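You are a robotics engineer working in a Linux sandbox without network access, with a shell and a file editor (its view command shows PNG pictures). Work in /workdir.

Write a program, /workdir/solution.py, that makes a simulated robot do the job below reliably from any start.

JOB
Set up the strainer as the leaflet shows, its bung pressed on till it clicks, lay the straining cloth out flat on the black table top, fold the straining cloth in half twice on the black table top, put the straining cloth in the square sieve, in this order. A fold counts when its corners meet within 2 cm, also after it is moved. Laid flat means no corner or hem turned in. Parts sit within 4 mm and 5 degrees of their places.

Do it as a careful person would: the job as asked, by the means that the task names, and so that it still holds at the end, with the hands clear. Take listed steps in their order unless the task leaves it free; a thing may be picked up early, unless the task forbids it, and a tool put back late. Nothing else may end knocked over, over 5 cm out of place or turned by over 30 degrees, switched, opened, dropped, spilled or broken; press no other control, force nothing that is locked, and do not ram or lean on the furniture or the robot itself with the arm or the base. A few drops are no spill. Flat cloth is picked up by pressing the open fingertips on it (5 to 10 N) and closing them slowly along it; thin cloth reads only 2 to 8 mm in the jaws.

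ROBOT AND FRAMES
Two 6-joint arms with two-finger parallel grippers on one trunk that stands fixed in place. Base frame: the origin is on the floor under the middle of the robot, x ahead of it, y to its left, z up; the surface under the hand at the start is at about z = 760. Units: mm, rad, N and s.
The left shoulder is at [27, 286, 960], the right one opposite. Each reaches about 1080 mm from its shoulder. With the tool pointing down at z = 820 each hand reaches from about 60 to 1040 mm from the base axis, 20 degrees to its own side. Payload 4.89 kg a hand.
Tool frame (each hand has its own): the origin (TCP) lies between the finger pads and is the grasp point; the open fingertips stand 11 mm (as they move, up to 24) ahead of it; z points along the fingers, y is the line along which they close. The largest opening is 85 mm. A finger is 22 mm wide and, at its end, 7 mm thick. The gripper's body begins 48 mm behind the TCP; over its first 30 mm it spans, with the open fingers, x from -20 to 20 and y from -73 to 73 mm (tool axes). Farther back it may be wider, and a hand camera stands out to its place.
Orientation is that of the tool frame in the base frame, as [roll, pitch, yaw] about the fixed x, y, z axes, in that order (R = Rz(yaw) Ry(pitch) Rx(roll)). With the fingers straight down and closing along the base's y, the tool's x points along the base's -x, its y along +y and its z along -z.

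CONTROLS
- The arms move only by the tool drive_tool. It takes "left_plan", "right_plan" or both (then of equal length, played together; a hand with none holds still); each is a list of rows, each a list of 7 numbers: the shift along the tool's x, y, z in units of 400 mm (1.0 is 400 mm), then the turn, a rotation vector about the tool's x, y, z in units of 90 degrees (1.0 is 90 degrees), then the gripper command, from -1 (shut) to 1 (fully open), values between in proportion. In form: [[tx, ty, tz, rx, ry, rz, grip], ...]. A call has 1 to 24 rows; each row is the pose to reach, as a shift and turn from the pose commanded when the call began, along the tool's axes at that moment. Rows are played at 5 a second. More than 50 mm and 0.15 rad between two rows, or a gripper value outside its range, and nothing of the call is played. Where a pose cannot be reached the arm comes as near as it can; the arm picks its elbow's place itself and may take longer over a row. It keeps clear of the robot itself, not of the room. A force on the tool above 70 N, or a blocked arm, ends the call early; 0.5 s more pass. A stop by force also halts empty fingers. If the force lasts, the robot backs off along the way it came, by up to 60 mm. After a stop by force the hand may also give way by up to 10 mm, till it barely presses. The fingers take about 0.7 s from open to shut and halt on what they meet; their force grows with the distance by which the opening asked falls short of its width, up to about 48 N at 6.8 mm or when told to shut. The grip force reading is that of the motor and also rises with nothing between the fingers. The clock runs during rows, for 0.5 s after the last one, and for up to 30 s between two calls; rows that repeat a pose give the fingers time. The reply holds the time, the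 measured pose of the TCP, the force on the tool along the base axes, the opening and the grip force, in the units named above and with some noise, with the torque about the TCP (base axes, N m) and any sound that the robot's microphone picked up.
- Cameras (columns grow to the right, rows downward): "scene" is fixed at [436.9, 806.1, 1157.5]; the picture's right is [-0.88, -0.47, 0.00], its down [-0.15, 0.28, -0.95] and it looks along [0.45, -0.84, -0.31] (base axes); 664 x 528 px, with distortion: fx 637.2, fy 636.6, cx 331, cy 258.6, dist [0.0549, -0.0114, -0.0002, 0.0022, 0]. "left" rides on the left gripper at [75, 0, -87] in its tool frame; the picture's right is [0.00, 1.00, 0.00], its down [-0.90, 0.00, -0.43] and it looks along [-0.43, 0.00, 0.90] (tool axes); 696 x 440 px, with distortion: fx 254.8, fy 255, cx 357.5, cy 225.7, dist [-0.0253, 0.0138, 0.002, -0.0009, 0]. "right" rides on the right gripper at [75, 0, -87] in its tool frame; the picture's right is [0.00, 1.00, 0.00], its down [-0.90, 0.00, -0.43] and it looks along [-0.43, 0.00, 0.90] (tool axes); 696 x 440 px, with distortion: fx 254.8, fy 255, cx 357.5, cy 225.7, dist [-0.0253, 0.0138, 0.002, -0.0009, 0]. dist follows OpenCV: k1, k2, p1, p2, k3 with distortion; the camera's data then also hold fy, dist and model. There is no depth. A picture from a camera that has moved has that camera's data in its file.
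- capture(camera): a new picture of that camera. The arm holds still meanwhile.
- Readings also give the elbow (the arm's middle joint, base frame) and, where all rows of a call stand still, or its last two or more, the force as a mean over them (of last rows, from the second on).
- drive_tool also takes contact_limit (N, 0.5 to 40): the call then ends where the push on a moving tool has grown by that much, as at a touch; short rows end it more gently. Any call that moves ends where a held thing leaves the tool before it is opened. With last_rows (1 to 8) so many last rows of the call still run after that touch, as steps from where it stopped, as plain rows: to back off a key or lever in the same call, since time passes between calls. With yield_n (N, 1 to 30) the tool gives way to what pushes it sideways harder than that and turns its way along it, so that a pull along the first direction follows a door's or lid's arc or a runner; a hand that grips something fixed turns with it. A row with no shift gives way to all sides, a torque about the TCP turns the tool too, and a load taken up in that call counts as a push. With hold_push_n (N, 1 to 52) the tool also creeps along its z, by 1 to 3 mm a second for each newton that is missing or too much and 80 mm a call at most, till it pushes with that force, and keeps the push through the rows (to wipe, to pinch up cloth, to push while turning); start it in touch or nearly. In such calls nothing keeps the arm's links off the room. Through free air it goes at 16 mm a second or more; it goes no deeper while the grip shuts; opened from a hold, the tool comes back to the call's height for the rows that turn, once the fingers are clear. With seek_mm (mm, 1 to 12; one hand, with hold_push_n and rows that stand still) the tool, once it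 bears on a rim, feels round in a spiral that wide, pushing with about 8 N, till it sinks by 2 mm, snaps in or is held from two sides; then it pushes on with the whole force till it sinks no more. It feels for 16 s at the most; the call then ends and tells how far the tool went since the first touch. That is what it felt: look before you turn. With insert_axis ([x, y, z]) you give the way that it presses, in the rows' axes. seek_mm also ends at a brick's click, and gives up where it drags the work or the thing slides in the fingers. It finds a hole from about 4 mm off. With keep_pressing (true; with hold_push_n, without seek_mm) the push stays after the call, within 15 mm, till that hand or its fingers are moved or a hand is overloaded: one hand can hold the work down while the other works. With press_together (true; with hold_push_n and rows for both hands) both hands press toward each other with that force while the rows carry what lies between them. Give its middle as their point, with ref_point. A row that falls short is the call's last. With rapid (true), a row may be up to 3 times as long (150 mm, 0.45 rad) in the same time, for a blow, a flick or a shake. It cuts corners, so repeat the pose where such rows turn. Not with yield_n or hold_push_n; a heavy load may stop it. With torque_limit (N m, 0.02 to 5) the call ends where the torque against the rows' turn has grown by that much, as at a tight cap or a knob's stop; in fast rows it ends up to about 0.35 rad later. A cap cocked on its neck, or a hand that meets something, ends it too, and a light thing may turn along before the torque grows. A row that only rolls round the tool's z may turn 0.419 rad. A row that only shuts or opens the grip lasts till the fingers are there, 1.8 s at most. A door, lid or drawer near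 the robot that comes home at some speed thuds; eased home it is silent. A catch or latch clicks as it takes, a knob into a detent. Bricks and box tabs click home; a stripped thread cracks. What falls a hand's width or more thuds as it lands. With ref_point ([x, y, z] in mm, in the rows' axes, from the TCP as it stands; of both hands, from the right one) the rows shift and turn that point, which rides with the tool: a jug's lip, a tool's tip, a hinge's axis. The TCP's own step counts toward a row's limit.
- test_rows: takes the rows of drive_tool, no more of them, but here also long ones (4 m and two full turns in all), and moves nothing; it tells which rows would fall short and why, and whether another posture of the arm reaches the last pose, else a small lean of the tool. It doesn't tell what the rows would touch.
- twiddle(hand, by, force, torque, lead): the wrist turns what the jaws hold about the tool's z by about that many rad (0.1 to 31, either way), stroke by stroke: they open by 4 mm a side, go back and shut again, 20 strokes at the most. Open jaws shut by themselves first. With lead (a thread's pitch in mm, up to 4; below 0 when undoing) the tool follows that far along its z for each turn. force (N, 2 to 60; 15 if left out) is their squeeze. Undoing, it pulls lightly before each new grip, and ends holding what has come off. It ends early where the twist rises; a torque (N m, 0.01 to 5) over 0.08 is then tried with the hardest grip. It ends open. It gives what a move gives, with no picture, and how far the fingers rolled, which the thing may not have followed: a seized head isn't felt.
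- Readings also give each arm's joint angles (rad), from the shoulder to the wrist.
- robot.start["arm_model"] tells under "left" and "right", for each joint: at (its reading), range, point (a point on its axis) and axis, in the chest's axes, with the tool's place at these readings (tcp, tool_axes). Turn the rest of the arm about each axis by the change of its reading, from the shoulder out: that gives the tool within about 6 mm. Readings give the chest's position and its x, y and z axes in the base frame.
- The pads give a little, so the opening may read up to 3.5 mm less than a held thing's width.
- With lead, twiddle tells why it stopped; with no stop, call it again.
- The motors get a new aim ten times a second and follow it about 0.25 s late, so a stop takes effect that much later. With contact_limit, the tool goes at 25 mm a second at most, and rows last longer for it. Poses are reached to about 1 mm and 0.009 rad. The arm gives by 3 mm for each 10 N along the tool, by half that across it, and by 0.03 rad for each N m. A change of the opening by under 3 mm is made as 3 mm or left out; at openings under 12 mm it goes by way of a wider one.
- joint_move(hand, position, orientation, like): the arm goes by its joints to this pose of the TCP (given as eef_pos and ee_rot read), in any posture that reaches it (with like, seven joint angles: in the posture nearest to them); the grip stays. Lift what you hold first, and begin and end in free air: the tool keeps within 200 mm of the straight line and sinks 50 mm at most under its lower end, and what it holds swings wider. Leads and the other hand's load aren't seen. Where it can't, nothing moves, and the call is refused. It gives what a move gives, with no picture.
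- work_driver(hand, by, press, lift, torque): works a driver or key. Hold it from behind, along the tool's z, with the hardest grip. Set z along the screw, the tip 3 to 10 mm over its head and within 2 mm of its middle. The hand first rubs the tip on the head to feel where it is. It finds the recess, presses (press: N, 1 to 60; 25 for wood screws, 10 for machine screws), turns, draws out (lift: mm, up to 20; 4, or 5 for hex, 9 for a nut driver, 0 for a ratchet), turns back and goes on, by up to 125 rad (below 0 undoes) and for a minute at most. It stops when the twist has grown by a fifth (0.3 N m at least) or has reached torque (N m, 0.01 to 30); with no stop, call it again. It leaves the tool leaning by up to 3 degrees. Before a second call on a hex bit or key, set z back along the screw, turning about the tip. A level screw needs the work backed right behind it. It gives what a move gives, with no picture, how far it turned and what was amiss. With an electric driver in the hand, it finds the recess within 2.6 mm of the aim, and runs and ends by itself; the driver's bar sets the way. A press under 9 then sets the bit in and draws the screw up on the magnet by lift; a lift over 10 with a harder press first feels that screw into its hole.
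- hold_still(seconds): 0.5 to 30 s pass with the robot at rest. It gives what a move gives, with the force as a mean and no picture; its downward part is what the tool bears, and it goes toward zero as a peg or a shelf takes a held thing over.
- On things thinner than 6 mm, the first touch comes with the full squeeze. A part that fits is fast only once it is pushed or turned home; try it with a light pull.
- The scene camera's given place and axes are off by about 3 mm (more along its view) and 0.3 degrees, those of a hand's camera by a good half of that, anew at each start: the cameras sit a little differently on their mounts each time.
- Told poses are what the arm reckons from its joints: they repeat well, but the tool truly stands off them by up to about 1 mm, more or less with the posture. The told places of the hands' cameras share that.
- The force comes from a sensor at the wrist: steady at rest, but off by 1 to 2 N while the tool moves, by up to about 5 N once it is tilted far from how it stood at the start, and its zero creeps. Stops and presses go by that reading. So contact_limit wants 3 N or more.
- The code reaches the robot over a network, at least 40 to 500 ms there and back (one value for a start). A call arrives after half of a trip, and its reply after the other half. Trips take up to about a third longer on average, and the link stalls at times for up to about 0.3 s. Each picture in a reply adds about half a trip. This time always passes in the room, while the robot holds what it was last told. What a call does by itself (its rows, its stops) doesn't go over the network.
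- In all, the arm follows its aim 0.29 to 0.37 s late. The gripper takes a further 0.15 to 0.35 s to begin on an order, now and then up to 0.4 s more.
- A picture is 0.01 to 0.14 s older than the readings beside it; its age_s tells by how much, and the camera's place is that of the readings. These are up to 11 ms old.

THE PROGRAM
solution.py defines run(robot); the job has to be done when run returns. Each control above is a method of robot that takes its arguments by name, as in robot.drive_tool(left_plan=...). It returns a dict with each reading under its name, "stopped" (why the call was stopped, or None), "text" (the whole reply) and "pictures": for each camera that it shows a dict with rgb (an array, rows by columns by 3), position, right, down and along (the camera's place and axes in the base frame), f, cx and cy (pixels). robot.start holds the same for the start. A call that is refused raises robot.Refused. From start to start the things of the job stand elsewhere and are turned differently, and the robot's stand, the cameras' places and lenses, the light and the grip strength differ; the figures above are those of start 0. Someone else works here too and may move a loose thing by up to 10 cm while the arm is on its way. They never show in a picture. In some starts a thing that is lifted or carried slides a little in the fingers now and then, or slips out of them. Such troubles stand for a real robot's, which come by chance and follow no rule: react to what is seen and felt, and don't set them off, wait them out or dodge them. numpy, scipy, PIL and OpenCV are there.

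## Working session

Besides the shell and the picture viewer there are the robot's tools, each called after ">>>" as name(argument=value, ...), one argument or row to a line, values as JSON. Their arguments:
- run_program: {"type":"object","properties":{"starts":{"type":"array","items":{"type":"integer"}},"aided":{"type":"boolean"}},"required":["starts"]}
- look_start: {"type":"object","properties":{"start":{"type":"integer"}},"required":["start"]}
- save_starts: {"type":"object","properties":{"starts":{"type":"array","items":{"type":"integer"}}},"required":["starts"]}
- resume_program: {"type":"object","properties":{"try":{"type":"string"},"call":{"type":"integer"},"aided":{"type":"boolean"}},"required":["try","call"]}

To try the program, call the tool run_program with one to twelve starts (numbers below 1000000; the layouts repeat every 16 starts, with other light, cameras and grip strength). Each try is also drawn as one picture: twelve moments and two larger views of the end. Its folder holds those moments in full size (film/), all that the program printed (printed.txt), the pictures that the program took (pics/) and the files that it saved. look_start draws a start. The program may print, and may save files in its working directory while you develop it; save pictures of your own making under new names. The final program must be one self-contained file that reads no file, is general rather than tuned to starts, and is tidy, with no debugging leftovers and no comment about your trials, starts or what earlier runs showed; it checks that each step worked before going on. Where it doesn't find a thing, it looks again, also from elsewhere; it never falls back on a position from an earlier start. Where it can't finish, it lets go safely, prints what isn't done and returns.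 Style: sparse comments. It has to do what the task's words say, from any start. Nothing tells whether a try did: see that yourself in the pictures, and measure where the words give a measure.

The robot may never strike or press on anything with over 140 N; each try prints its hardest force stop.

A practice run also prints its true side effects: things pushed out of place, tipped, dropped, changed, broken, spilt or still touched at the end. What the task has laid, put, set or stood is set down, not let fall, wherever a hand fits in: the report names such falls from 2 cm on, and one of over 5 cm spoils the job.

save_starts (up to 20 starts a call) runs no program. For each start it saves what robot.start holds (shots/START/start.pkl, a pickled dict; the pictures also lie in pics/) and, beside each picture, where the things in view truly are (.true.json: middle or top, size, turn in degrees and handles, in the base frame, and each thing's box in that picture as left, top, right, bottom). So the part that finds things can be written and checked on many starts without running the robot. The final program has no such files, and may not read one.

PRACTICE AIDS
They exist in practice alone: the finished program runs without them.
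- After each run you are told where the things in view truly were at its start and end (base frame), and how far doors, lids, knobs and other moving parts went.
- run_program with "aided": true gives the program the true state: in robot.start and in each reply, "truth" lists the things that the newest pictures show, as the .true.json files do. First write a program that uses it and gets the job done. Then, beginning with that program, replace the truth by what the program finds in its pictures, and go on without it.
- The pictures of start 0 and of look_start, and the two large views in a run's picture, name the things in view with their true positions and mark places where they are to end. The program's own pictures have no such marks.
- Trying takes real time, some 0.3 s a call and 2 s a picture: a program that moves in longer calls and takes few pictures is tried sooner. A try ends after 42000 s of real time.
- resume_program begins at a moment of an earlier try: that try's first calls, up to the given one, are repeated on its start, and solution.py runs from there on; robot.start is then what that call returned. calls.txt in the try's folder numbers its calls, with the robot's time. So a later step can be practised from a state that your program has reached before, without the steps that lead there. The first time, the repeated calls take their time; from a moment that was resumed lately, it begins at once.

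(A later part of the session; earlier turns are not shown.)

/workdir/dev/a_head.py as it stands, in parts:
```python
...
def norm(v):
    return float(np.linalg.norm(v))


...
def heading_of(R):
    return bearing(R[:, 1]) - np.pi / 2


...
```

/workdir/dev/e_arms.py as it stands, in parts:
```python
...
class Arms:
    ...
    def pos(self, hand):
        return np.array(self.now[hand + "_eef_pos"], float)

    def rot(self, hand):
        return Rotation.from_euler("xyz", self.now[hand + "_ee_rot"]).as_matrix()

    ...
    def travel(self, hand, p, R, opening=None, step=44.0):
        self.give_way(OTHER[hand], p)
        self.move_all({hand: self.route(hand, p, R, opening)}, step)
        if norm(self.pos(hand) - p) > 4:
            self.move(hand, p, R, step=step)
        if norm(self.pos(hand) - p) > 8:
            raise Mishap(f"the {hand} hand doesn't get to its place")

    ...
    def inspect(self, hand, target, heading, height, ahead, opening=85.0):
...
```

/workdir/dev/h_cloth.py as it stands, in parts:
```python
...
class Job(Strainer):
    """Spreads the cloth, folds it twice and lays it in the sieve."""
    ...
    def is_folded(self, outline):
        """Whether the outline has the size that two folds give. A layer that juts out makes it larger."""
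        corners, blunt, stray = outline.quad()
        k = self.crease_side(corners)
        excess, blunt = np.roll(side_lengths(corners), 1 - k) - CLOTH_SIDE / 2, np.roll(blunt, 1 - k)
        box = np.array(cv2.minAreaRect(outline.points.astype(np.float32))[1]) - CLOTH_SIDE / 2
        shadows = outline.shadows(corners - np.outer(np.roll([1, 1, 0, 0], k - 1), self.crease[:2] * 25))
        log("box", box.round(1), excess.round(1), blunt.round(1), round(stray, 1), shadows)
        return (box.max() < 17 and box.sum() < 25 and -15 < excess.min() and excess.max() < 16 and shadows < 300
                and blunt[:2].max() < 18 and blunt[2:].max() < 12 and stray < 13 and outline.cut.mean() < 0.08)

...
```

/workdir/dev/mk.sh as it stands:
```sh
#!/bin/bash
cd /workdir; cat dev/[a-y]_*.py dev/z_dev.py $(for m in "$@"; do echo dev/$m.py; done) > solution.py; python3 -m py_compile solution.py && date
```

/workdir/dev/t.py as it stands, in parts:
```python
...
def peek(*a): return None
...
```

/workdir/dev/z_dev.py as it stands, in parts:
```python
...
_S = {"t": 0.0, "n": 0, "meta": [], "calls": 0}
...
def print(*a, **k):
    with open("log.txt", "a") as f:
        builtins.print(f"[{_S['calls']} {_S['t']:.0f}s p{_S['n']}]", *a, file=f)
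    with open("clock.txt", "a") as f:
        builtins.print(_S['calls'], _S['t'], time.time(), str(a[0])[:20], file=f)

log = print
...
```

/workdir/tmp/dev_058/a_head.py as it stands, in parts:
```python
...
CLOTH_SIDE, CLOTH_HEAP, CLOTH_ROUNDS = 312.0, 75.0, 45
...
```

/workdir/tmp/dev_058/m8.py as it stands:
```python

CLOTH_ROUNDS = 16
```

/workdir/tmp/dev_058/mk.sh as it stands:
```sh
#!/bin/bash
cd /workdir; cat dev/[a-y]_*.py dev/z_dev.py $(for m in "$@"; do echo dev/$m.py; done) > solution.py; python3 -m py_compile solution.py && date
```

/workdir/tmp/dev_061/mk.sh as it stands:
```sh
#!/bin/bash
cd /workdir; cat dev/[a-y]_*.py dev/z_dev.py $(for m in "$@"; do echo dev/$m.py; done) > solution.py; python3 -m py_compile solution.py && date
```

```bash
cd /workdir && grep -n "def " dev/e_arms.py | head -50; sed -n '/def eye_pose/,/^    def park/p' dev/e_arms.py | head -50; sed -n '/def persist/,/^$/p' dev/f_strainer.py; cat dev/m8.py dev/lg3
```

```text
4:def gripper_points(opening):
16:    def __init__(self, robot, table):
26:    def pos(self, hand):
29:    def rot(self, hand):
32:    def width(self, hand):
35:    def holds(self, hand):
39:    def tip(self, hand):
42:    def force(self, hand):
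45:    def torque(self, hand):
48:    def look(self, camera):
52:    def rest(self, seconds=0.5):
55:    def azimuth(self, hand, p, R):
61:    def slack(self, hand, p, R):
73:    def balls(self, hand, p, R):
89:    def gap(self, poses, leeway=0.0):
95:    def least_gap(self, paths, leeway=0.0):
98:    def clearance(self, p, R, points, heights):
102:    def plans(self, paths):
113:    def reaches(self, ways):
126:    def play(self, paths, **options):
153:    def rows(self, ways, step, angle=0.13):
175:    def move_all(self, ways, step=44.0, **options):
178:    def move(self, hand, p=None, R=None, opening=None, step=44.0, **options):
181:    def settle(self, hand, p, R):
187:    def jaws(self, hand, opening):
190:    def route(self, hand, p, R, opening=None, margin=18.0):
202:    def travel(self, hand, p, R, opening=None, step=44.0):
210:    def home(self, hand):
213:    def park(self, hand):
217:    def back_off(self):
225:    def part(self):
238:    def give_way(self, hand, p):
245:    def eye_pose(self, hand, target, heading, height, ahead, lean=0.0):
256:    def inspect(self, hand, target, heading, height, ahead, opening=85.0):
    def eye_pose(self, hand, target, heading, height, ahead, lean=0.0):
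        """A pose with the camera so far over and behind the target, or as near to that as is safe."""
        heights, points = self.table.heights(margin=12), gripper_points(85)
        inward = unit(at(self.base[hand] - target, 0))
        for back in np.arange(0, 260, 15.0):
            R = down(heading, lean)
            p = target + UP * height - toward(heading) * ahead + inward * back - R @ CAMERA_AT
            if self.slack(hand, p, R) > 0 and self.clearance(p, R, points, heights) > 25:
                return p, R
        return None

    def inspect(self, hand, target, heading, height, ahead, opening=85.0):
        for change in (0, 0.5, -0.5, 1.0, -1.0, np.pi):
            pose = self.eye_pose(hand, np.asarray(target, float)[:3], heading + change, height, ahead)
            if pose is not None:
                self.travel(hand, *pose, opening)
                return self.look(hand)
        raise Mishap(f"the {hand} hand can't look there")

    def persist(self, what, step, tries):
        """Repeats a step till it reports that its work is done."""
        for _ in range(tries):
            try:
                if self.pan_lost:
                    self.search_for_pan()
                    self.calibrate_on_pan()
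                    self.pan_lost = False
                if step():
                    return
            except Mishap as mishap:
                print(f"{what}: {mishap}")
                self.pan_lost |= isinstance(mishap, PanMoved)
                self.recover()
                self.sighting = None
        raise GiveUp(f"no success with {what}")


CLOTH_ROUNDS = 22
#!/bin/bash
# lg3 RUN starts: actions in short, folds in detail
r=$1; shift
for s in "$@"; do echo "=== $s"; sed -n '/ASSEMBLED/,$p' /workdir/runs/${r}_start$s/log.txt | grep -E "ACT|STATE (shut|off|scooped|deeper|lif)|half|box|Stopped|in sieve|>>|the cloth|while|FINI" | grep -v "^ \|^<" | sed -E 's/\[([0-9]+) [0-9]+s (p[0-9]+)\]/\1 \2/; s/([0-9]\.[0-9])[0-9]+/\1/g; s/, /,/g; s/ 760\.//g; s/  +/ /g' | awk '/ACT (pair|hem|bulge|smooth|sweep)/{printf "%s ", $4; n=1; next} {if(n)print ""; n=0; print substr($0,1,200)}'; echo; done
```

```bash
cd /workdir && python3 - <<'E'
p='dev/h_cloth.py';s=open(p).read()
s=s.replace("box.max() < 17 and box.sum() < 25","box.max() < 13 and box.sum() < 18.5")
open(p,'w').write(s)
E
cat > dev/m8.py <<'E'

CLOTH_ROUNDS = 16

_is_folded = Job.is_folded
def _is_folded2(job, outline):
    ok = _is_folded(job, outline)
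    arms = job.arms
    if arms.robot.truth and outline.area < 0.33 * CLOTH_SIDE ** 2:
        _S["cloth"] = False
        K = peek(job)
        if K is not None:
            log("JUDGED", ok, "gap", int(max(norm(p - q) for p in K for q in K)), "sieve" if job.near_sieve else "table")
            p, R = arms.pos("left"), arms.rot("left")
            with suppress(Mishap):
                _S["tag"] = "close"
                arms.inspect("left", K.mean(0), heading_of(R), 210 if job.near_sieve else 180, 25)
                arms.travel("left", p, R, 85.0)
        _S["cloth"] = True
    return ok
Job.is_folded = _is_folded2
E
sed -i 's/STATE (shut|off|scooped|deeper|lif)|half/STATE (shut|off|fold)|JUDG|half/' dev/lg3
dev/mk.sh m8
```

```text
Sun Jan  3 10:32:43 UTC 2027
```

>>> run_program(
  starts=[39,40,48,58,113,115,116,117,118,121],
  aided=true,
)

```text
start 39: the program ran to its end; ended at 716 s after 334 calls; force stops 0; side effects: none; picture: runs/126_start39/film.png
truly, at the start (base frame, mm): straining pan middle [602.0, 342.0, 790.0], turned -81.0 degrees; support bar middle [398.0, -309.0, 781.0], turned -84.0 degrees; support bar middle [443.0, -303.0, 781.0], turned -84.0 degrees; support bar middle [489.0, -298.0, 781.0], turned -84.0 degrees; square sieve middle [668.0, -323.0, 786.0], turned -39.0 degrees; drain bung middle [465.0, 168.0, 772.0], turned 95.0 degrees; straining cloth middle [624.0, -8.0, 778.0], its own corners [[616.0, -38.0, 761.0], [695.0, -56.0, 770.0], [708.0, 47.0, 761.0], [486.0, 25.0, 761.0]], 33% lying open; black table top top [625.0, 50.0, 760.0], turned 0.0 degrees; square sieve top [668.0, -323.0, 772.0], turned -39.0 degrees; sieve board middle [565.0, -290.0, 768.0], turned -84.0 degrees; strainer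 leaflet middle [923.0, 137.0, 893.0], turned -93.0 degrees
truly, at the end (base frame, mm): straining pan middle [602.0, 343.0, 790.0], turned -81.0 degrees; support bar middle [533.0, 331.0, 803.0], turned -81.0 degrees; support bar middle [602.0, 342.0, 803.0], turned -81.0 degrees; support bar middle [671.0, 355.0, 803.0], turned -81.0 degrees; square sieve middle [603.0, 343.0, 827.0], turned 9.0 degrees; straining cloth middle [607.0, 341.0, 816.0], its own corners [[525.0, 404.0, 814.0], [523.0, 402.0, 819.0], [516.0, 395.0, 819.0], [514.0, 395.0, 816.0]], 27% lying open; black table top top [625.0, 50.0, 760.0], turned 0.0 degrees; square sieve top [603.0, 343.0, 813.0], turned -81.0 degrees; sieve board middle [565.0, -290.0, 768.0], turned -84.0 degrees; aluminium guide bar middle [650.0, 580.0, 769.0], turned -2.0 degrees; strainer leaflet middle [923.0, 137.0, 893.0], turned -93.0 degrees

start 40: the program ran to its end; ended at 1499 s after 722 calls; force stops 0; side effects: none; picture: runs/126_start40/film.png
truly, at the start (base frame, mm): straining pan middle [561.0, 418.0, 790.0], turned 4.0 degrees; support bar middle [382.0, -289.0, 781.0], turned -72.0 degrees; support bar middle [426.0, -275.0, 781.0], turned -72.0 degrees; support bar middle [470.0, -261.0, 781.0], turned -72.0 degrees; square sieve middle [809.0, -303.0, 784.0], turned 104.0 degrees; drain bung middle [433.0, 184.0, 772.0], turned 74.0 degrees; straining cloth middle [642.0, 58.0, 776.0], its own corners [[602.0, 45.0, 761.0], [681.0, -63.0, 770.0], [753.0, 56.0, 761.0], [528.0, 172.0, 761.0]], 37% lying open; black table top top [625.0, 100.0, 760.0], turned 0.0 degrees; square sieve top [808.0, -303.0, 770.0], turned 104.0 degrees; sieve board middle [542.0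, -237.0, 768.0], turned -72.0 degrees; aluminium guide bar middle [650.0, 630.0, 769.0], turned -2.0 degrees
truly, at the end (base frame, mm): straining pan middle [561.0, 418.0, 790.0], turned 4.0 degrees; support bar middle [566.0, 349.0, 803.0], turned 4.0 degrees; support bar middle [561.0, 418.0, 803.0], turned 4.0 degrees; support bar middle [556.0, 488.0, 803.0], turned -176.0 degrees; square sieve middle [563.0, 418.0, 827.0], turned 94.0 degrees; straining cloth middle [335.0, 80.0, 767.0], its own corners [[340.0, 181.0, 768.0], [408.0, 167.0, 761.0], [400.0, 182.0, 761.0], [413.0, 119.0, 763.0]], 27% lying open; black table top top [625.0, 100.0, 760.0], turned 0.0 degrees; square sieve top [563.0, 418.0, 813.0], turned 4.0 degrees; sieve board middle [542.0, -237.0, 768.0], turned -72.0 degrees

start 48: the program ran to its end; ended at 1053 s after 502 calls; force stops 0; side effects: none; picture: runs/126_start48/film.png
truly, at the start (base frame, mm): straining pan middle [820.0, 320.0, 790.0], turned 2.0 degrees; support bar middle [642.0, -408.0, 781.0], turned -94.0 degrees; support bar middle [688.0, -412.0, 781.0], turned -94.0 degrees; support bar middle [734.0, -415.0, 781.0], turned -94.0 degrees; square sieve middle [981.0, -441.0, 786.0], turned -36.0 degrees; drain bung middle [611.0, 17.0, 772.0], turned -37.0 degrees; straining cloth middle [704.0, -49.0, 781.0], its own corners [[677.0, -96.0, 761.0], [776.0, -86.0, 761.0], [753.0, -32.0, 826.0], [560.0, -20.0, 761.0]], 21% lying open; black table top top [775.0, 0.0, 760.0], turned 0.0 degrees; square sieve top [981.0, -441.0, 772.0], turned -36.0 degrees
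truly, at the end (base frame, mm): straining pan middle [820.0, 320.0, 790.0], turned 2.0 degrees; support bar middle [821.0, 250.0, 803.0], turned -178.0 degrees; support bar middle [819.0, 321.0, 803.0], turned -178.0 degrees; support bar middle [817.0, 389.0, 803.0], turned -178.0 degrees; square sieve middle [821.0, 320.0, 827.0], turned 92.0 degrees; straining cloth middle [826.0, 326.0, 816.0], its own corners [[762.0, 244.0, 826.0], [767.0, 245.0, 815.0], [765.0, 241.0, 819.0], [763.0, 242.0, 819.0]], 26% lying open; black table top top [775.0, 0.0, 760.0], turned 0.0 degrees; square sieve top [821.0, 320.0, 813.0], turned 2.0 degrees; aluminium guide bar middle [800.0, 530.0, 769.0], turned -2.0 degrees; strainer leaflet middle [1070.0, 33.0, 893.0], turned -91.0 degrees

start 58: the program ran to its end; ended at 1074 s after 510 calls; force stops 0; side effects: none; picture: runs/126_start58/film.png
truly, at the start (base frame, mm): straining pan middle [518.0, 347.0, 790.0], turned 6.0 degrees; support bar middle [401.0, -375.0, 781.0], turned -80.0 degrees; support bar middle [446.0, -367.0, 781.0], turned -80.0 degrees; support bar middle [491.0, -358.0, 781.0], turned -80.0 degrees; square sieve middle [719.0, -381.0, 786.0], turned -30.0 degrees; drain bung middle [409.0, 85.0, 772.0], turned 19.0 degrees; straining cloth middle [664.0, 48.0, 779.0], its own corners [[634.0, 30.0, 761.0], [719.0, 2.0, 761.0], [773.0, 80.0, 761.0], [589.0, 144.0, 761.0]], 27% lying open; black table top top [625.0, 100.0, 760.0], turned 0.0 degrees; square sieve top [719.0, -381.0, 772.0], turned -30.0 degrees; sieve board middle [566.0, -345.0, 768.0], turned -80.0 degrees; aluminium guide bar middle [650.0, 630.0, 769.0], turned -2.0 degrees; strainer leaflet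 middle [868.0, 82.0, 893.0], turned -94.0 degrees
truly, at the end (base frame, mm): straining pan middle [517.0, 351.0, 790.0], turned 5.0 degrees; support bar middle [524.0, 281.0, 803.0], turned -175.0 degrees; support bar middle [517.0, 351.0, 803.0], turned -175.0 degrees; support bar middle [510.0, 422.0, 803.0], turned -175.0 degrees; square sieve middle [518.0, 354.0, 827.0], turned 5.0 degrees; straining cloth middle [369.0, 21.0, 771.0], its own corners [[366.0, 64.0, 761.0], [421.0, -2.0, 763.0], [470.0, 7.0, 770.0], [462.0, 23.0, 765.0]], 23% lying open; black table top top [625.0, 100.0, 760.0], turned 0.0 degrees; square sieve top [518.0, 354.0, 813.0], turned 5.0 degrees; strainer leaflet middle [868.0, 82.0, 893.0], turned -94.0 degrees; sieve board middle [566.0, -345.0, 768.0], turned -80.0 degrees

start 113: the program ran to its end; ended at 1116 s after 533 calls; force stops 0; side effects: none; picture: runs/126_start113/film.png
truly, at the start (base frame, mm): straining pan middle [667.0, 469.0, 790.0], turned -141.0 degrees; support bar middle [472.0, -221.0, 781.0], turned -104.0 degrees; support bar middle [516.0, -232.0, 781.0], turned -104.0 degrees; support bar middle [561.0, -243.0, 781.0], turned -104.0 degrees; square sieve middle [766.0, -334.0, 786.0], turned -81.0 degrees; drain bung middle [481.0, 263.0, 772.0], turned 53.0 degrees; straining cloth middle [673.0, 99.0, 778.0], its own corners [[666.0, 79.0, 761.0], [748.0, 36.0, 774.0], [768.0, 136.0, 761.0], [573.0, 140.0, 761.0]], 28% lying open; black table top top [675.0, 150.0, 760.0], turned 0.0 degrees; square sieve top [766.0, -334.0, 772.0], turned -81.0 degrees; sieve board middle [635.0, -261.0, 768.0], turned -104.0 degrees
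truly, at the end (base frame, mm): straining pan middle [667.0, 469.0, 790.0], turned -141.0 degrees; support bar middle [712.0, 415.0, 803.0], turned -141.0 degrees; support bar middle [667.0, 469.0, 803.0], turned -141.0 degrees; support bar middle [622.0, 523.0, 803.0], turned -141.0 degrees; square sieve middle [668.0, 469.0, 827.0], turned -51.0 degrees; straining cloth middle [484.0, 98.0, 761.0], its own corners [[338.0, -65.0, 767.0], [320.0, 243.0, 768.0], [635.0, 261.0, 761.0], [645.0, -50.0, 765.0]], 99% lying open; black table top top [675.0, 150.0, 760.0], turned 0.0 degrees; square sieve top [668.0, 469.0, 813.0], turned -141.0 degrees; sieve board middle [635.0, -261.0, 768.0], turned -104.0 degrees; strainer leaflet middle [974.0, 144.0, 893.0], turned -88.0 degrees

start 115: the program ran to its end; ended at 1142 s after 548 calls; force stops 0; side effects: none; picture: runs/126_start115/film.png
truly, at the start (base frame, mm): straining pan middle [806.0, 313.0, 790.0], turned 170.0 degrees; support bar middle [518.0, -417.0, 781.0], turned -77.0 degrees; support bar middle [563.0, -406.0, 781.0], turned -77.0 degrees; support bar middle [608.0, -396.0, 781.0], turned -77.0 degrees; square sieve middle [835.0, -387.0, 786.0], turned -166.0 degrees; drain bung middle [940.0, 148.0, 772.0], turned 103.0 degrees; straining cloth middle [765.0, -6.0, 777.0], its own corners [[744.0, -32.0, 761.0], [857.0, -81.0, 776.0], [890.0, 14.0, 762.0], [640.0, 73.0, 761.0]], 33% lying open; black table top top [775.0, 50.0, 760.0], turned 0.0 degrees; square sieve top [835.0, -387.0, 772.0], turned -166.0 degrees; sieve board middle [682.0, -378.0, 768.0], turned -77.0 degrees
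truly, at the end (base frame, mm): straining pan middle [806.0, 313.0, 790.0], turned 170.0 degrees; support bar middle [794.0, 244.0, 803.0], turned 171.0 degrees; support bar middle [806.0, 313.0, 803.0], turned 170.0 degrees; support bar middle [817.0, 382.0, 803.0], turned 171.0 degrees; square sieve middle [808.0, 312.0, 827.0], turned 171.0 degrees; straining cloth middle [594.0, 27.0, 762.0], its own corners [[459.0, 183.0, 789.0], [717.0, 141.0, 761.0], [741.0, -134.0, 762.0], [437.0, -112.0, 761.0]], 94% lying open; black table top top [775.0, 50.0, 760.0], turned 0.0 degrees; square sieve top [808.0, 312.0, 813.0], turned 171.0 degrees; sieve board middle [682.0, -378.0, 768.0], turned -77.0 degrees; strainer leaflet middle [1074.0, 44.0, 893.0], turned -91.0 degrees

start 116: the program ran to its end; ended at 1398 s after 610 calls; force stops 0; side effects: none; picture: runs/126_start116/film.png
truly, at the start (base frame, mm): straining pan middle [678.0, 451.0, 790.0], turned -97.0 degrees; support bar middle [609.0, -246.0, 781.0], turned -97.0 degrees; support bar middle [654.0, -251.0, 781.0], turned -97.0 degrees; support bar middle [700.0, -257.0, 781.0], turned -97.0 degrees; square sieve middle [865.0, -310.0, 786.0], turned 130.0 degrees; drain bung middle [600.0, -11.0, 772.0], turned 85.0 degrees; straining cloth middle [728.0, 100.0, 778.0], its own corners [[706.0, 78.0, 761.0], [768.0, 29.0, 761.0], [807.0, 184.0, 761.0], [571.0, 154.0, 762.0]], 36% lying open; black table top top [725.0, 150.0, 760.0], turned 0.0 degrees; square sieve top [865.0, -310.0, 772.0], turned 130.0 degrees; sieve board middle [775.0, -266.0, 768.0], turned -97.0 degrees
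truly, at the end (base frame, mm): straining pan middle [678.0, 451.0, 790.0], turned -97.0 degrees; support bar middle [609.0, 458.0, 803.0], turned -97.0 degrees; square sieve middle [680.0, 451.0, 827.0], turned 173.0 degrees; straining cloth middle [474.0, 175.0, 765.0], its own corners [[541.0, 253.0, 774.0], [542.0, 254.0, 761.0], [541.0, 257.0, 763.0], [536.0, 254.0, 768.0]], 24% lying open; black table top top [725.0, 150.0, 760.0], turned 0.0 degrees

start 117: the program ran to its end; ended at 965 s after 434 calls; force stops 0; side effects: none; picture: runs/126_start117/film.png
truly, at the start (base frame, mm): straining pan middle [739.0, 355.0, 790.0], turned -43.0 degrees; support bar middle [519.0, -435.0, 781.0], turned -74.0 degrees; support bar middle [563.0, -423.0, 781.0], turned -74.0 degrees; support bar middle [608.0, -410.0, 781.0], turned -74.0 degrees; square sieve middle [842.0, -354.0, 786.0], turned -122.0 degrees; drain bung middle [936.0, 157.0, 772.0], turned -37.0 degrees; straining cloth middle [765.0, -47.0, 778.0], its own corners [[754.0, -77.0, 761.0], [856.0, -104.0, 765.0], [773.0, 38.0, 761.0], [611.0, -46.0, 761.0]], 34% lying open; black table top top [775.0, 50.0, 760.0], turned 0.0 degrees; square sieve top [842.0, -354.0, 772.0], turned -122.0 degrees; sieve board middle [681.0, -390.0, 768.0], turned -74.0 degrees
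truly, at the end (base frame, mm): straining pan middle [739.0, 355.0, 790.0], turned -43.0 degrees; support bar middle [692.0, 304.0, 803.0], turned -43.0 degrees; support bar middle [739.0, 356.0, 803.0], turned -43.0 degrees; support bar middle [788.0, 406.0, 803.0], turned -43.0 degrees; square sieve middle [740.0, 355.0, 827.0], turned -43.0 degrees; straining cloth middle [742.0, 348.0, 819.0], its own corners [[640.0, 337.0, 816.0], [636.0, 332.0, 814.0], [640.0, 336.0, 814.0], [654.0, 341.0, 813.0]], 25% lying open; black table top top [775.0, 50.0, 760.0], turned 0.0 degrees; square sieve top [740.0, 355.0, 813.0], turned -43.0 degrees; sieve board middle [681.0, -390.0, 768.0], turned -74.0 degrees; aluminium guide bar middle [800.0, 580.0, 769.0], turned -2.0 degrees

start 118: the program ran to its end; ended at 1045 s after 495 calls; force stops 1, the hardest at 81 N; side effects: none; picture: runs/126_start118/film.png
truly, at the start (base frame, mm): straining pan middle [732.0, 388.0, 790.0], turned 85.0 degrees; support bar middle [487.0, -219.0, 781.0], turned -92.0 degrees; support bar middle [533.0, -220.0, 781.0], turned -92.0 degrees; support bar middle [579.0, -222.0, 781.0], turned -92.0 degrees; square sieve middle [795.0, -268.0, 786.0], turned 28.0 degrees; drain bung middle [538.0, 76.0, 772.0], turned 91.0 degrees; straining cloth middle [727.0, 66.0, 778.0], its own corners [[698.0, 46.0, 761.0], [735.0, -33.0, 761.0], [803.0, 112.0, 761.0], [623.0, 154.0, 761.0]], 32% lying open; black table top top [675.0, 150.0, 760.0], turned 0.0 degrees; square sieve top [795.0, -268.0, 772.0], turned 28.0 degrees; sieve board middle [655.0, -224.0, 768.0], turned -92.0 degrees; aluminium guide bar middle [700.0, 680.0, 769.0], turned -2.0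 degrees
truly, at the end (base frame, mm): straining pan middle [727.0, 388.0, 790.0], turned 85.0 degrees; support bar middle [797.0, 382.0, 803.0], turned -95.0 degrees; support bar middle [727.0, 387.0, 803.0], turned -95.0 degrees; support bar middle [658.0, 394.0, 803.0], turned -95.0 degrees; square sieve middle [727.0, 387.0, 827.0], turned -5.0 degrees; straining cloth middle [731.0, 384.0, 816.0], its own corners [[664.0, 466.0, 819.0], [659.0, 459.0, 816.0], [664.0, 460.0, 816.0], [663.0, 458.0, 813.0]], 27% lying open; black table top top [675.0, 150.0, 760.0], turned 0.0 degrees; square sieve top [727.0, 387.0, 813.0], turned 85.0 degrees; aluminium guide bar middle [700.0, 680.0, 769.0], turned -2.0 degrees; strainer leaflet middle [979.0, 130.0, 893.0], turned -90.0 degrees; sieve board middle [655.0, -224.0, 768.0], turned -92.0 degrees

start 121: the program ran to its end; ended at 1151 s after 576 calls; force stops 0; side effects: none; picture: runs/126_start121/film.png
truly, at the start (base frame, mm): straining pan middle [709.0, 381.0, 790.0], turned 85.0 degrees; support bar middle [436.0, -344.0, 781.0], turned -92.0 degrees; support bar middle [481.0, -345.0, 781.0], turned -92.0 degrees; support bar middle [527.0, -347.0, 781.0], turned -92.0 degrees; square sieve middle [721.0, -437.0, 786.0], turned -57.0 degrees; drain bung middle [530.0, 333.0, 772.0], turned -34.0 degrees; straining cloth middle [670.0, -17.0, 781.0], its own corners [[660.0, -47.0, 767.0], [764.0, -8.0, 774.0], [735.0, 29.0, 761.0], [525.0, -21.0, 761.0]], 28% lying open; black table top top [625.0, 50.0, 760.0], turned 0.0 degrees; square sieve top [721.0, -437.0, 772.0], turned -57.0 degrees; sieve board middle [603.0, -349.0, 768.0], turned -92.0 degrees; strainer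 leaflet middle [916.0, -45.0, 893.0], turned -89.0 degrees; aluminium guide bar middle [650.0, 580.0, 769.0], turned -2.0 degrees
truly, at the end (base frame, mm): straining pan middle [709.0, 381.0, 790.0], turned 85.0 degrees; support bar middle [779.0, 376.0, 803.0], turned -95.0 degrees; support bar middle [710.0, 381.0, 803.0], turned -94.0 degrees; support bar middle [640.0, 386.0, 803.0], turned -95.0 degrees; square sieve middle [710.0, 380.0, 827.0], turned -95.0 degrees; straining cloth middle [497.0, 29.0, 762.0], its own corners [[339.0, -126.0, 761.0], [342.0, 188.0, 761.0], [652.0, 182.0, 761.0], [651.0, -129.0, 769.0]], 98% lying open; black table top top [625.0, 50.0, 760.0], turned 0.0 degrees; square sieve top [710.0, 380.0, 813.0], turned 85.0 degrees; sieve board middle [603.0, -349.0, 768.0], turned -92.0 degrees; strainer leaflet middle [916.0, -45.0, 893.0], turned -89.0 degrees
```

```bash
cd /workdir; cat > dev/clk <<'E'
#!/usr/bin/env python3
import sys,glob
ds=sorted(glob.glob(f'/workdir/runs/{sys.argv[1]}_start*'));T=[]
for d in ds:
    L=[l.split() for l in open(d+'/clock.txt') if l[0].isdigit() and len(l.split())>2];T.append((d.split('start')[-1],float(L[0][2]),float(L[-1][2]),L[-1][1]))
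t0=min(t[1] for t in T);print([(s,round((a-t0)/60),round((b-t0)/60),c) for s,a,b,c in T])
E
chmod +x dev/clk; dev/clk 126; dev/lg3 126 39 40 48 58 113 | cut -c1-170
```

```text
[('113', 0, 84, '1110.7'), ('115', 0, 89, '1136.9'), ('116', 1, 104, '1393.3'), ('117', 1, 69, '964.8'), ('118', 0, 70, '1044.8'), ('121', 0, 87, '1145.4'), ('39', 0, 39, '715.4'), ('40', 1, 107, '1492.4'), ('48', 0, 80, '1052.5'), ('58', 1, 79, '1069.6')]
=== 39
pair smooth smooth smooth 
252 p63 ACT fold
266 p65 STATE fold1 ([(2.1,[328,149,10]),(2.3,[422,-112,11])],[[452,213,3],[562,-79,1],[562,-85,1],[456,213,3]],'gap',317)
270 p66 half [567. -86.] [456. 218.] [306. 162.] [6. 4. 2. 0.] [ 3. -3. 0.] 324.3 160.1
280 p69 STATE shut ([(2.1,[530,-73,22]),(2.3,[426,-107,27])],[[453,210,3],[560,-80,26],[561,-83,35],[457,209,3]],'gap',313)
287 p72 STATE off ([(18.1,[427,211,100]),(17.6,[302,129,100])],[[454,212,3],[456,208,8],[449,215,6],[457,211,3]],'gap',10)
295 p76 box [7.6 7.2] [8.3 6.8 5.6 3.3] [2.2 4.3 7.5 3.2] 5.2 0.0
296 p77 JUDGED True gap 10 table
300 p78 ACT transfer
316 p81 STATE fold grip True 2.1 ([(2.7,[416,88,25]),(43.7,[441,-459,248])],[[450,230,3],[452,226,7],[445,233,5],[453,229,3]],'gap',10)
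329 p85 in sieve [155. 158. 165. 160.] 1.0 0.0 (array([3.3,2.7,5.6,7.6]),6.7)
329 p85 box [8.9 4.7] [ 2. 8.6 3.9 -0.8] [2.8 5.7 7.6 3.3] 6.7 0.0
330 p86 JUDGED True gap 14 sieve
334 p88 FINISHED [[525. 404. 814.]

=== 40
pair 
324 p116 >> stopped in row 7 (left hand): the held thing left the tool; the commanded pose is now the measured one
324 p116 the cloth: stopped in row 7 (left hand): the held thing left the tool; the commanded pose is now the measured one
pair pair pair pair 
427 p130 ACT fold
441 p132 STATE fold1 ([(2.0,[355,178,11]),(2.0,[496,-66,10])],[[469,264,2],[468,258,1],[629,-14,1],[624,-8,3]],'gap',320)
445 p133 half [630. -14.] [470. 267.] [333. 184.] [2. 3. 2. 3.] [-1. -1. 0.] 322.9 160.0
455 p136 STATE shut ([(2.0,[591,-6,21]),(2.0,[499,-61,28])],[[473,257,2],[473,251,1],[626,-9,37],[619,-5,42]],'gap',308)
462 p139 STATE off ([(18.0,[444,254,99]),(18.0,[334,159,99])],[[472,262,2],[472,257,1],[472,266,7],[468,265,2]],'gap',10)
470 p143 box [8.1 6.9] [8. 6.8 4.7 2.5] [2.7 1.8 3.2 4.1] 3.9 0.0
471 p144 JUDGED True gap 10 table
475 p145 ACT transfer
491 p148 STATE fold grip True 2.0 ([(2.8,[455,134,26]),(44.0,[441,-460,249])],[[460,279,2],[460,273,1],[459,283,7],[456,282,2]],'gap',11)
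504 p152 in sieve [149. 158. 157. 155.] 0.9 0.0 (array([1.6,1.4,4.3 ,2.6]),6.6)
504 p152 box [0.7 6.7] [ 2.4 0.6 -0.6 -6.8] [1.5 4.3 2.7 1.6] 6.6 920.3
505 p153 JUDGED False gap 61 sieve
pair pair smooth smooth smooth 
614 p168 ACT fold
628 p170 STATE fold1 ([(2.0,[356,176,11]),(2.0,[494,-63,11])],[[624,-11,1],[473,258,1],[467,265,1],[624,-9,1]],'gap',317)
632 p171 half [632. -12.] [470. 267.] [333. 184.] [7. 3. 2. 1.] [ 3. -2. 0.] 323.3 159.9
642 p174 STATE shut ([(2.0,[593,-5,21]),(2.0,[497,-59,27])],[[620,-5,43],[478,254,1],[472,261,1],[623,-5,35]],'gap',307)
649 p177 STATE off ([(18.0,[447,253,93]),(18.0,[331,152,98])],[[454,269,8],[474,259,1],[469,265,1],[469,262,7]],'gap',23)
657 p181 box [ 8. 10.8] [ 7.9 12.5 0.8 -0.2] [2.6 2.9 8.6 2.3] 7.9 0.0
658 p182 JUDGED False gap 23 table
pair hem 
692 p186 the cloth: the fingers didn't get hold of the cloth
bulge 
717 p189 Stopped: no success with the cloth. Not done: spread the cloth,fold it twice and put it in the sieve.

=== 48
bulge pair pair 
248 p63 ACT fold
262 p65 STATE fold1 ([(2.0,[437,197,10]),(2.0,[438,-75,10])],[[577,219,5],[576,-93,1],[578,-93,7],[579,215,5]],'gap',312)
266 p66 half [581. -98.] [581. 219.] [421. 219.] [3. 3. 0. 1.] [-0. -1. 0.] 316.7 160.2
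276 p69 STATE shut ([(2.0,[552,-72,22]),(2.0,[443,-72,27])],[[576,218,4],[580,-87,32],[578,-83,43],[578,214,5]],'gap',306)
283 p72 STATE off ([(18.0,[556,220,100]),(18.0,[406,191,100])],[[577,222,3],[579,212,12],[576,219,8],[578,220,3]],'gap',13)
291 p76 box [4.9 8. ] [8.4 4.3 7. 1.1] [2.3 5.7 7.3 2.2] 6.6 0.0
292 p77 JUDGED True gap 13 table
296 p78 ACT transfer
312 p81 STATE fold grip True 2.0 ([(2.7,[500,116,25]),(44.4,[439,-459,249])],[[576,246,2],[578,232,11],[576,243,8],[578,244,3]],'gap',16)
326 p85 in sieve [170. 153. 149. 158.] 1.0 0.0 (array([8.9,4.5,0.7,4.7 ]),7.0)
326 p85 box [16.5 4.8] [-6.6 2.4 14.4 -2.6] [0.8 4.7 9. 4.5] 7.0 0.0
327 p86 JUDGED False gap 35 sieve
pair pair smooth smooth 
419 p99 ACT fold
433 p101 STATE fold1 ([(2.0,[437,197,10]),(2.4,[438,-74,11])],[[571,-99,3],[579,217,2],[579,219,6],[575,-92,11]],'gap',318)
437 p102 half [ 580. -102. ] [580. 219.] [419. 220.] [6. 1. 3. 2.] [-2. -5. 0.] 320.6 160.3
447 p105 STATE shut ([(2.0,[551,-76,23]),(2.4,[443,-72,27])],[[572,-90,36],[578,212,2],[578,214,6],[575,-87,34]],'gap',305)
454 p108 STATE off ([(18.0,[550,221,100]),(17.7,[406,186,100])],[[572,214,14],[576,221,3],[575,222,6],[571,216,5]],'gap',13)
462 p112 box [7.9 6.1] [9.1 4.8 3.7 3.1] [2. 6.4 2.3 3. ] 4.1 0.0
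463 p113 JUDGED True gap 13 table
467 p114 ACT transfer
483 p117 STATE fold grip True 2.0 ([(2.7,[498,114,25]),(44.0,[441,-460,246])],[[570,237,14],[575,242,3],[574,244,5],[570,238,5]],'gap',13)
497 p121 in sieve [157. 156. 157. 157.] 1.0 0.0 (array([2.0,3.8,1.8,5. ]),5.0)
497 p121 box [3.6 4.3] [ 1.4 0.9 0.8 -0.3] [1.8 5. 2. 3.9] 5.0 0.0
498 p122 JUDGED True gap 12 sieve
502 p124 FINISHED [[762. 244. 826.]

=== 58
hem 
194 p54 the cloth: the fingers didn't get hold of the cloth
hem 
211 p56 the cloth: the fingers didn't get hold of the cloth
bulge bulge 
247 p61 the cloth: the fingers didn't get hold of the cloth
pair pair 
284 p66 the cloth: the fingers didn't get hold of the cloth
pair pair 
320 p71 the cloth: the fingers didn't get hold of the cloth
pair pair 
356 p76 the cloth: the fingers didn't get hold of the cloth
pair smooth smooth 
415 p85 ACT fold
429 p87 STATE fold1 ([(1.8,[423,132,10]),(2.1,[422,-137,10])],[[533,171,1],[565,-142,1],[565,-155,5],[557,144,10]],'gap',327)
433 p88 half [ 569. -151. ] [549. 150.] [397. 159.] [3. 1. 1. 1.] [3. 8. 0.] 302.3 151.8
439 p90 >> right hand out of reach,approached as far as the arm can: row 4 (row 4: the arm would meet the other arm; short by 1.0 mm and 0.0 rad)
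444 p91 STATE shut ([(2.1,[540,-126,22]),(2.1,[427,-134,27])],[[520,167,1],[564,-135,30],[563,-147,42],[546,141,10]],'gap',319)
451 p94 STATE off ([(17.8,[521,148,99]),(17.8,[374,106,101])],[[517,175,1],[543,138,12],[536,159,14],[546,154,9]],'gap',46)
465 p101 box [11.6 19.2] [-0.9 -0.6 5.2 0.7] [3.6 4.6 2.6 3. ] 15.7 31.2
466 p102 JUDGED False gap 46 table
pair pair 
502 p108 the cloth: the fingers didn't get hold of the cloth
506 p108 Stopped: no success with the cloth. Not done: spread the cloth,fold it twice and put it in the sieve.

=== 113
bulge pair pair pair pair 
257 p63 ACT fold
271 p65 STATE fold1 ([(2.1,[434,233,9]),(1.5,[526,-22,11])],[[664,4,7],[667,8,8],[558,295,12],[560,296,6]],'gap',309)
275 p66 half [670. 5.] [559. 303.] [410. 249.] [3. 1. 2. 2.] [ 2. -1. 0.] 318.3 158.5
285 p69 STATE shut ([(2.1,[633,18,23]),(1.5,[529,-17,27])],[[663,13,37],[662,13,38],[557,293,12],[560,293,6]],'gap',300)
292 p72 STATE off ([(18.1,[530,295,100]),(18.1,[404,212,100])],[[558,298,6],[555,300,4],[558,298,4],[561,297,1]],'gap',7)
300 p76 box [6.1 5.8] [5.5 3.9 2.5 4.1] [2.1 3.1 3.3 1.8] 2.7 0.0
301 p77 JUDGED True gap 7 table
305 p78 ACT transfer
321 p81 STATE fold grip True 2.1 ([(2.1,[514,177,25]),(43.5,[438,-460,249])],[[555,326,5],[553,325,3],[556,323,3],[558,321,1]],'gap',7)
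324 p81 the cloth: the fingers didn't get hold of all layers
331 p83 box [6.4 2.3] [ 3. 2.3 3.3 -8. ] [2. 4.5 3.6 1.6] 7.6 0.0
332 p84 JUDGED True gap 7 table
336 p85 ACT transfer
352 p88 STATE fold grip True 2.1 ([(0.0,[498,220,25]),(44.1,[440,-460,248])],[[553,343,5],[551,341,4],[555,339,4],[556,337,1]],'gap',7)
355 p88 the cloth: the fingers didn't get hold of all layers
362 p90 box [10.2 -1.1] [ 9.7 -0.8 4. -12. ] [0.9 7.3 3.8 2.5] 8.3 0.0
363 p91 JUDGED True gap 7 table
367 p92 ACT transfer
383 p95 STATE fold grip True 2.1 ([(0.0,[491,239,25]),(44.5,[441,-459,247])],[[548,358,6],[547,357,4],[550,354,4],[551,352,1]],'gap',8)
386 p95 the cloth: the fingers didn't get hold of all layers
394 p97 box [6.5 4.6] [2.8 5.2 3.3 1.3] [1.9 6.4 3.9 0.9] 6.3 0.0
395 p98 JUDGED True gap 6 table
399 p99 ACT transfer
415 p102 STATE fold grip True 2.1 ([(0.0,[478,247,25]),(44.5,[441,-459,248])],[[547,363,6],[546,364,4],[549,361,4],[550,359,1]],'gap',7)
418 p102 the cloth: the fingers didn't get hold of all layers
pair bulge pair pair sweep smooth 
529 p118 Stopped: no success with the cloth. Not done: spread the cloth,fold it twice and put it in the sieve.
```

```bash
cd /workdir && dev/lg3 126 115 116 117 118 121 | cut -c1-170
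```

```text
=== 115
pair smooth pair smooth smooth pair smooth 
308 p71 ACT fold
322 p73 STATE fold1 ([(2.1,[437,199,10]),(2.1,[437,-76,10])],[[577,-97,4],[571,-93,15],[575,215,2],[579,218,1]],'gap',315)
326 p74 half [583. -98.] [581. 221.] [421. 217.] [3. 3. 3. 0.] [ 3. -0. 0.] 319.5 159.3
336 p77 STATE shut ([(2.1,[552,-72,22]),(2.1,[441,-74,27])],[[579,-86,34],[573,-83,33],[574,214,2],[578,217,1]],'gap',304)
343 p80 STATE off ([(17.9,[551,223,100]),(17.9,[405,194,100])],[[577,211,3],[566,220,2],[576,214,2],[578,217,1]],'gap',14)
351 p84 box [4.5 8.8] [9.4 3.9 6.6 3. ] [2.8 5.1 7.7 2.6] 5.6 0.0
352 p85 JUDGED True gap 14 table
356 p86 ACT transfer
372 p89 STATE fold grip True 2.1 ([(8.3,[494,117,25]),(44.5,[440,-459,249])],[[577,229,3],[566,237,2],[575,231,2],[578,233,1]],'gap',13)
386 p93 in sieve [146. 156. 156. 170.] 1.1 0.0 (array([0.4,6.1,2.6,2.5]),32.7)
386 p93 box [14.4 24.8] [-0.4 13.7 -9.7 0.1] [2.7 2.6 0.5 6.2] 32.8 120.3
387 p94 JUDGED False gap 42 sieve
bulge bulge 
437 p100 the cloth: the fingers didn't get hold of the cloth
pair pair bulge bulge pair 
544 p115 Stopped: no success with the cloth. Not done: spread the cloth,fold it twice and put it in the sieve.

=== 116
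pair pair 
231 p61 ACT fold
245 p63 STATE fold1 ([(1.7,[409,191,10]),(1.9,[455,-73,10])],[[544,234,1],[541,236,1],[591,-75,1],[595,-69,2]],'gap',314)
249 p64 half [601. -75.] [548. 236.] [391. 214.] [6. 5. 1. 1.] [ 1. -5. 0.] 315.8 159.2
259 p67 STATE shut ([(1.9,[567,-55,23]),(1.9,[459,-69,27])],[[545,230,1],[542,232,1],[591,-68,41],[589,-67,40]],'gap',306)
266 p70 STATE off ([(18.0,[518,235,100]),(18.0,[382,177,100])],[[547,229,1],[545,231,1],[541,232,12],[539,234,1]],'gap',12)
274 p74 box [9. 6.8] [ 6.1 -0.1 2.7 3.3] [2.2 1.6 4.2 3.5] 4.8 0.0
275 p75 JUDGED True gap 12 table
279 p76 ACT transfer
295 p79 STATE fold grip True 1.9 ([(2.9,[482,121,25]),(44.4,[440,-460,248])],[[541,251,1],[539,252,1],[534,257,11],[533,257,1]],'gap',13)
308 p83 in sieve [155. 156. 163. 166.] 1.0 0.0 (array([14.1, 1.0, 3.5, 2.5]),33.4)
308 p83 box [7.4 3.3] [-0. 7. 10.1 -0.5] [ 1.1 3.6 2.5 14.2] 33.4 771.8
309 p84 JUDGED False gap 65 sieve
pair pair pair 
382 p95 >> right hand out of reach,approached as far as the arm can: row 10 (row 10: joint 3 at its end (1 is at the shoulder); short by 16.0 mm and 0.0 rad)
382 p95 the cloth: the right hand can't get there
pair hem pair pair pair pair smooth 
535 p117 ACT fold
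549 p119 STATE fold1 ([(2.4,[409,194,10]),(1.9,[456,-75,10])],[[599,-73,1],[545,239,1],[543,241,2],[595,-69,2]],'gap',318)
553 p120 half [601. -75.] [548. 241.] [391. 214.] [3. 3. 2. 3.] [ 1. -3. 0.] 321.0 159.3
563 p123 STATE shut ([(1.9,[568,-56,22]),(1.9,[460,-72,27])],[[598,-70,34],[546,235,1],[544,237,2],[593,-66,38]],'gap',313)
570 p126 STATE off ([(18.0,[518,240,100]),(18.5,[381,182,100])],[[546,234,15],[546,237,1],[544,240,3],[540,236,8]],'gap',14)
578 p130 box [9. 6.3] [8.2 4. 3.8 4. ] [1.7 4.4 3.1 2.5] 4.1 0.0
579 p131 JUDGED True gap 14 table
583 p132 ACT transfer
599 p135 STATE fold grip True 1.9 ([(1.9,[488,121,25]),(44.9,[440,-459,250])],[[542,254,13],[542,254,1],[541,257,3],[536,254,8]],'gap',12)
602 p135 the cloth: the fingers didn't get hold of all layers
606 p135 Stopped: no success with the cloth. Not done: spread the cloth,fold it twice and put it in the sieve.

=== 117
hem bulge 
214 p57 the cloth: the fingers didn't get hold of the cloth
hem bulge hem pair smooth 
320 p73 ACT fold
334 p75 STATE fold1 ([(1.4,[438,200,10]),(2.2,[437,-78,10])],[[575,-94,1],[580,-97,2],[579,217,3],[577,214,2]],'gap',314)
338 p76 half [ 582. -100. ] [584. 220.] [422. 218.] [1. 4. 3. 1.] [1. 1. 0.] 319.3 161.7
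348 p79 STATE shut ([(2.2,[552,-74,22]),(2.2,[441,-75,27])],[[575,-88,36],[577,-92,42],[578,214,3],[577,212,2]],'gap',308)
355 p82 STATE off ([(18.0,[554,222,100]),(18.4,[407,195,100])],[[576,217,6],[575,224,2],[578,218,3],[578,215,2]],'gap',9)
363 p86 box [8.6 4.2] [ 8.5 3.5 3.1 -1.7] [3.7 1.3 4.3 2.8] 3.7 0.0
364 p87 JUDGED True gap 9 table
368 p88 ACT transfer
384 p91 STATE fold grip True 2.2 ([(2.5,[501,118,25]),(43.9,[439,-459,248])],[[572,243,4],[571,250,2],[574,244,2],[574,241,1]],'gap',9)
387 p91 the cloth: the fingers didn't get hold of all layers
395 p93 box [6.4 2.8] [4.2 1.2 3.7 0.3] [1.9 1.5 4.3 4. ] 3.6 0.0
396 p94 JUDGED True gap 9 table
400 p95 ACT transfer
416 p98 STATE fold grip True 2.2 ([(2.9,[498,149,25]),(44.3,[439,-460,247])],[[565,277,4],[565,282,2],[569,274,3],[568,271,1]],'gap',11)
429 p102 in sieve [152. 160. 152. 162.] 1.0 0.0 (array([2.2,1.9,3.8,4.6]),5.7)
429 p102 box [6.6 2.5] [-3.9 6.1 -4.4 4. ] [3.8 4.6 2.2 2. ] 5.8 0.0
430 p103 JUDGED True gap 20 sieve
434 p105 FINISHED [[640. 337. 816.]

=== 118
bulge 
191 p54 the cloth: the fingers didn't get hold of the cloth
pair 
208 p56 the cloth: the fingers didn't get hold of the cloth
bulge pair 
247 p61 the cloth: the fingers didn't get hold of the cloth
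pair 
263 p63 the cloth: the fingers didn't get hold of the cloth
pair pair pair smooth pair pair sweep smooth 
413 p86 ACT fold
427 p88 STATE fold1 ([(2.4,[413,237,10]),(1.9,[506,-19,11])],[[643,7,4],[642,10,7],[539,300,5],[535,301,1]],'gap',313)
431 p89 half [647. 6.] [539. 306.] [389. 253.] [3. 4. 3. 5.] [-2. -2. 0.] 318.5 159.9
441 p92 STATE shut ([(1.9,[610,21,23]),(1.9,[510,-16,27])],[[642,15,38],[637,12,41],[539,297,5],[535,298,1]],'gap',306)
448 p95 STATE off ([(18.0,[511,299,100]),(18.0,[387,224,99])],[[538,302,6],[527,306,3],[533,301,3],[531,302,1]],'gap',12)
456 p99 box [9.7 6.2] [ 6.7 3.8 10. 2.5] [2.7 2.2 8.1 2.2] 8.4 0.0
457 p100 JUDGED True gap 12 table
461 p101 ACT transfer
477 p104 STATE fold grip True 1.9 ([(2.9,[494,179,24]),(43.9,[441,-459,249])],[[530,318,4],[519,322,2],[525,317,3],[523,318,1]],'gap',11)
490 p108 in sieve [158. 158. 157. 162.] 1.0 0.0 (array([2.2,2.2,2.6,7.8]),7.5)
490 p108 box [6.1 5.4] [2.1 0.9 5.6 1.8] [2.3 2.6 7.9 2.3] 7.5 0.0
491 p109 JUDGED True gap 10 sieve
495 p111 FINISHED [[664. 466. 819.]

=== 121
hem 
203 p58 the cloth: the fingers didn't get hold of the cloth
pair pair 
254 p66 ACT fold
268 p68 STATE fold1 ([(1.4,[420,171,10]),(2.2,[419,-98,10])],[[561,192,2],[559,190,1],[557,-125,1],[557,-117,3]],'gap',317)
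272 p69 half [ 560. -125. ] [566. 194.] [404. 195.] [3. 4. 1. 0.] [-2. -5. 0.] 319.0 162.3
282 p72 STATE shut ([(2.2,[529,-100,22]),(2.2,[423,-95,27])],[[560,189,2],[558,187,1],[558,-121,32],[556,-114,39]],'gap',311)
289 p75 STATE off ([(18.0,[534,197,100]),(18.0,[392,167,100])],[[562,195,2],[560,191,1],[564,192,10],[562,194,3]],'gap',9)
297 p79 box [ 6.5 10.3] [5.3 3.3 8.7 0.7] [1.3 1.9 3.3 2.1] 3.0 0.0
298 p80 JUDGED True gap 9 table
302 p81 ACT transfer
318 p84 STATE fold grip True 2.2 ([(2.5,[480,93,25]),(44.3,[440,-460,248])],[[559,221,2],[557,218,1],[561,219,10],[559,220,3]],'gap',9)
321 p84 the cloth: the fingers didn't get hold of all layers
329 p86 box [3.7 9.6] [3.8 2.9 8.2 0.7] [2.5 3.8 2.9 2.3] 3.5 0.0
330 p87 JUDGED True gap 9 table
334 p88 ACT transfer
350 p91 STATE fold grip True 2.2 ([(2.5,[477,125,25]),(43.6,[441,-459,248])],[[554,255,2],[552,251,1],[555,253,10],[554,254,3]],'gap',9)
353 p91 the cloth: the fingers didn't get hold of all layers
361 p93 box [3.5 8.9] [ 5.3 3.6 8.8 -1.8] [3.2 4.9 4. 1.6] 4.4 0.0
362 p94 JUDGED True gap 9 table
366 p95 ACT transfer
382 p98 STATE fold grip True 2.2 ([(2.5,[470,153,25]),(43.6,[439,-460,248])],[[550,284,2],[548,280,1],[551,283,10],[550,283,3]],'gap',9)
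385 p98 the cloth: the fingers didn't get hold of all layers
393 p100 box [2.2 9.8] [ 3.7 0.9 9.7 -1.3] [2.8 2.6 3.1 2.8] 3.3 0.0
394 p101 JUDGED True gap 9 table
398 p102 ACT transfer
414 p105 STATE fold grip True 2.2 ([(2.5,[468,185,25]),(43.9,[439,-460,249])],[[545,310,2],[543,306,1],[546,309,10],[545,310,3]],'gap',9)
417 p105 the cloth: the fingers didn't get hold of all layers
pair hem pair pair 
496 p116 the cloth: the fingers didn't get hold of the cloth
pair pair 
529 p121 >> stopped in row 1 (left hand): the held thing left the tool; the commanded pose is now the measured one
534 p121 the cloth: the fingers didn't get hold of the cloth
pair smooth 
572 p126 Stopped: no success with the cloth. Not done: spread the cloth,fold it twice and put it in the sieve.
```

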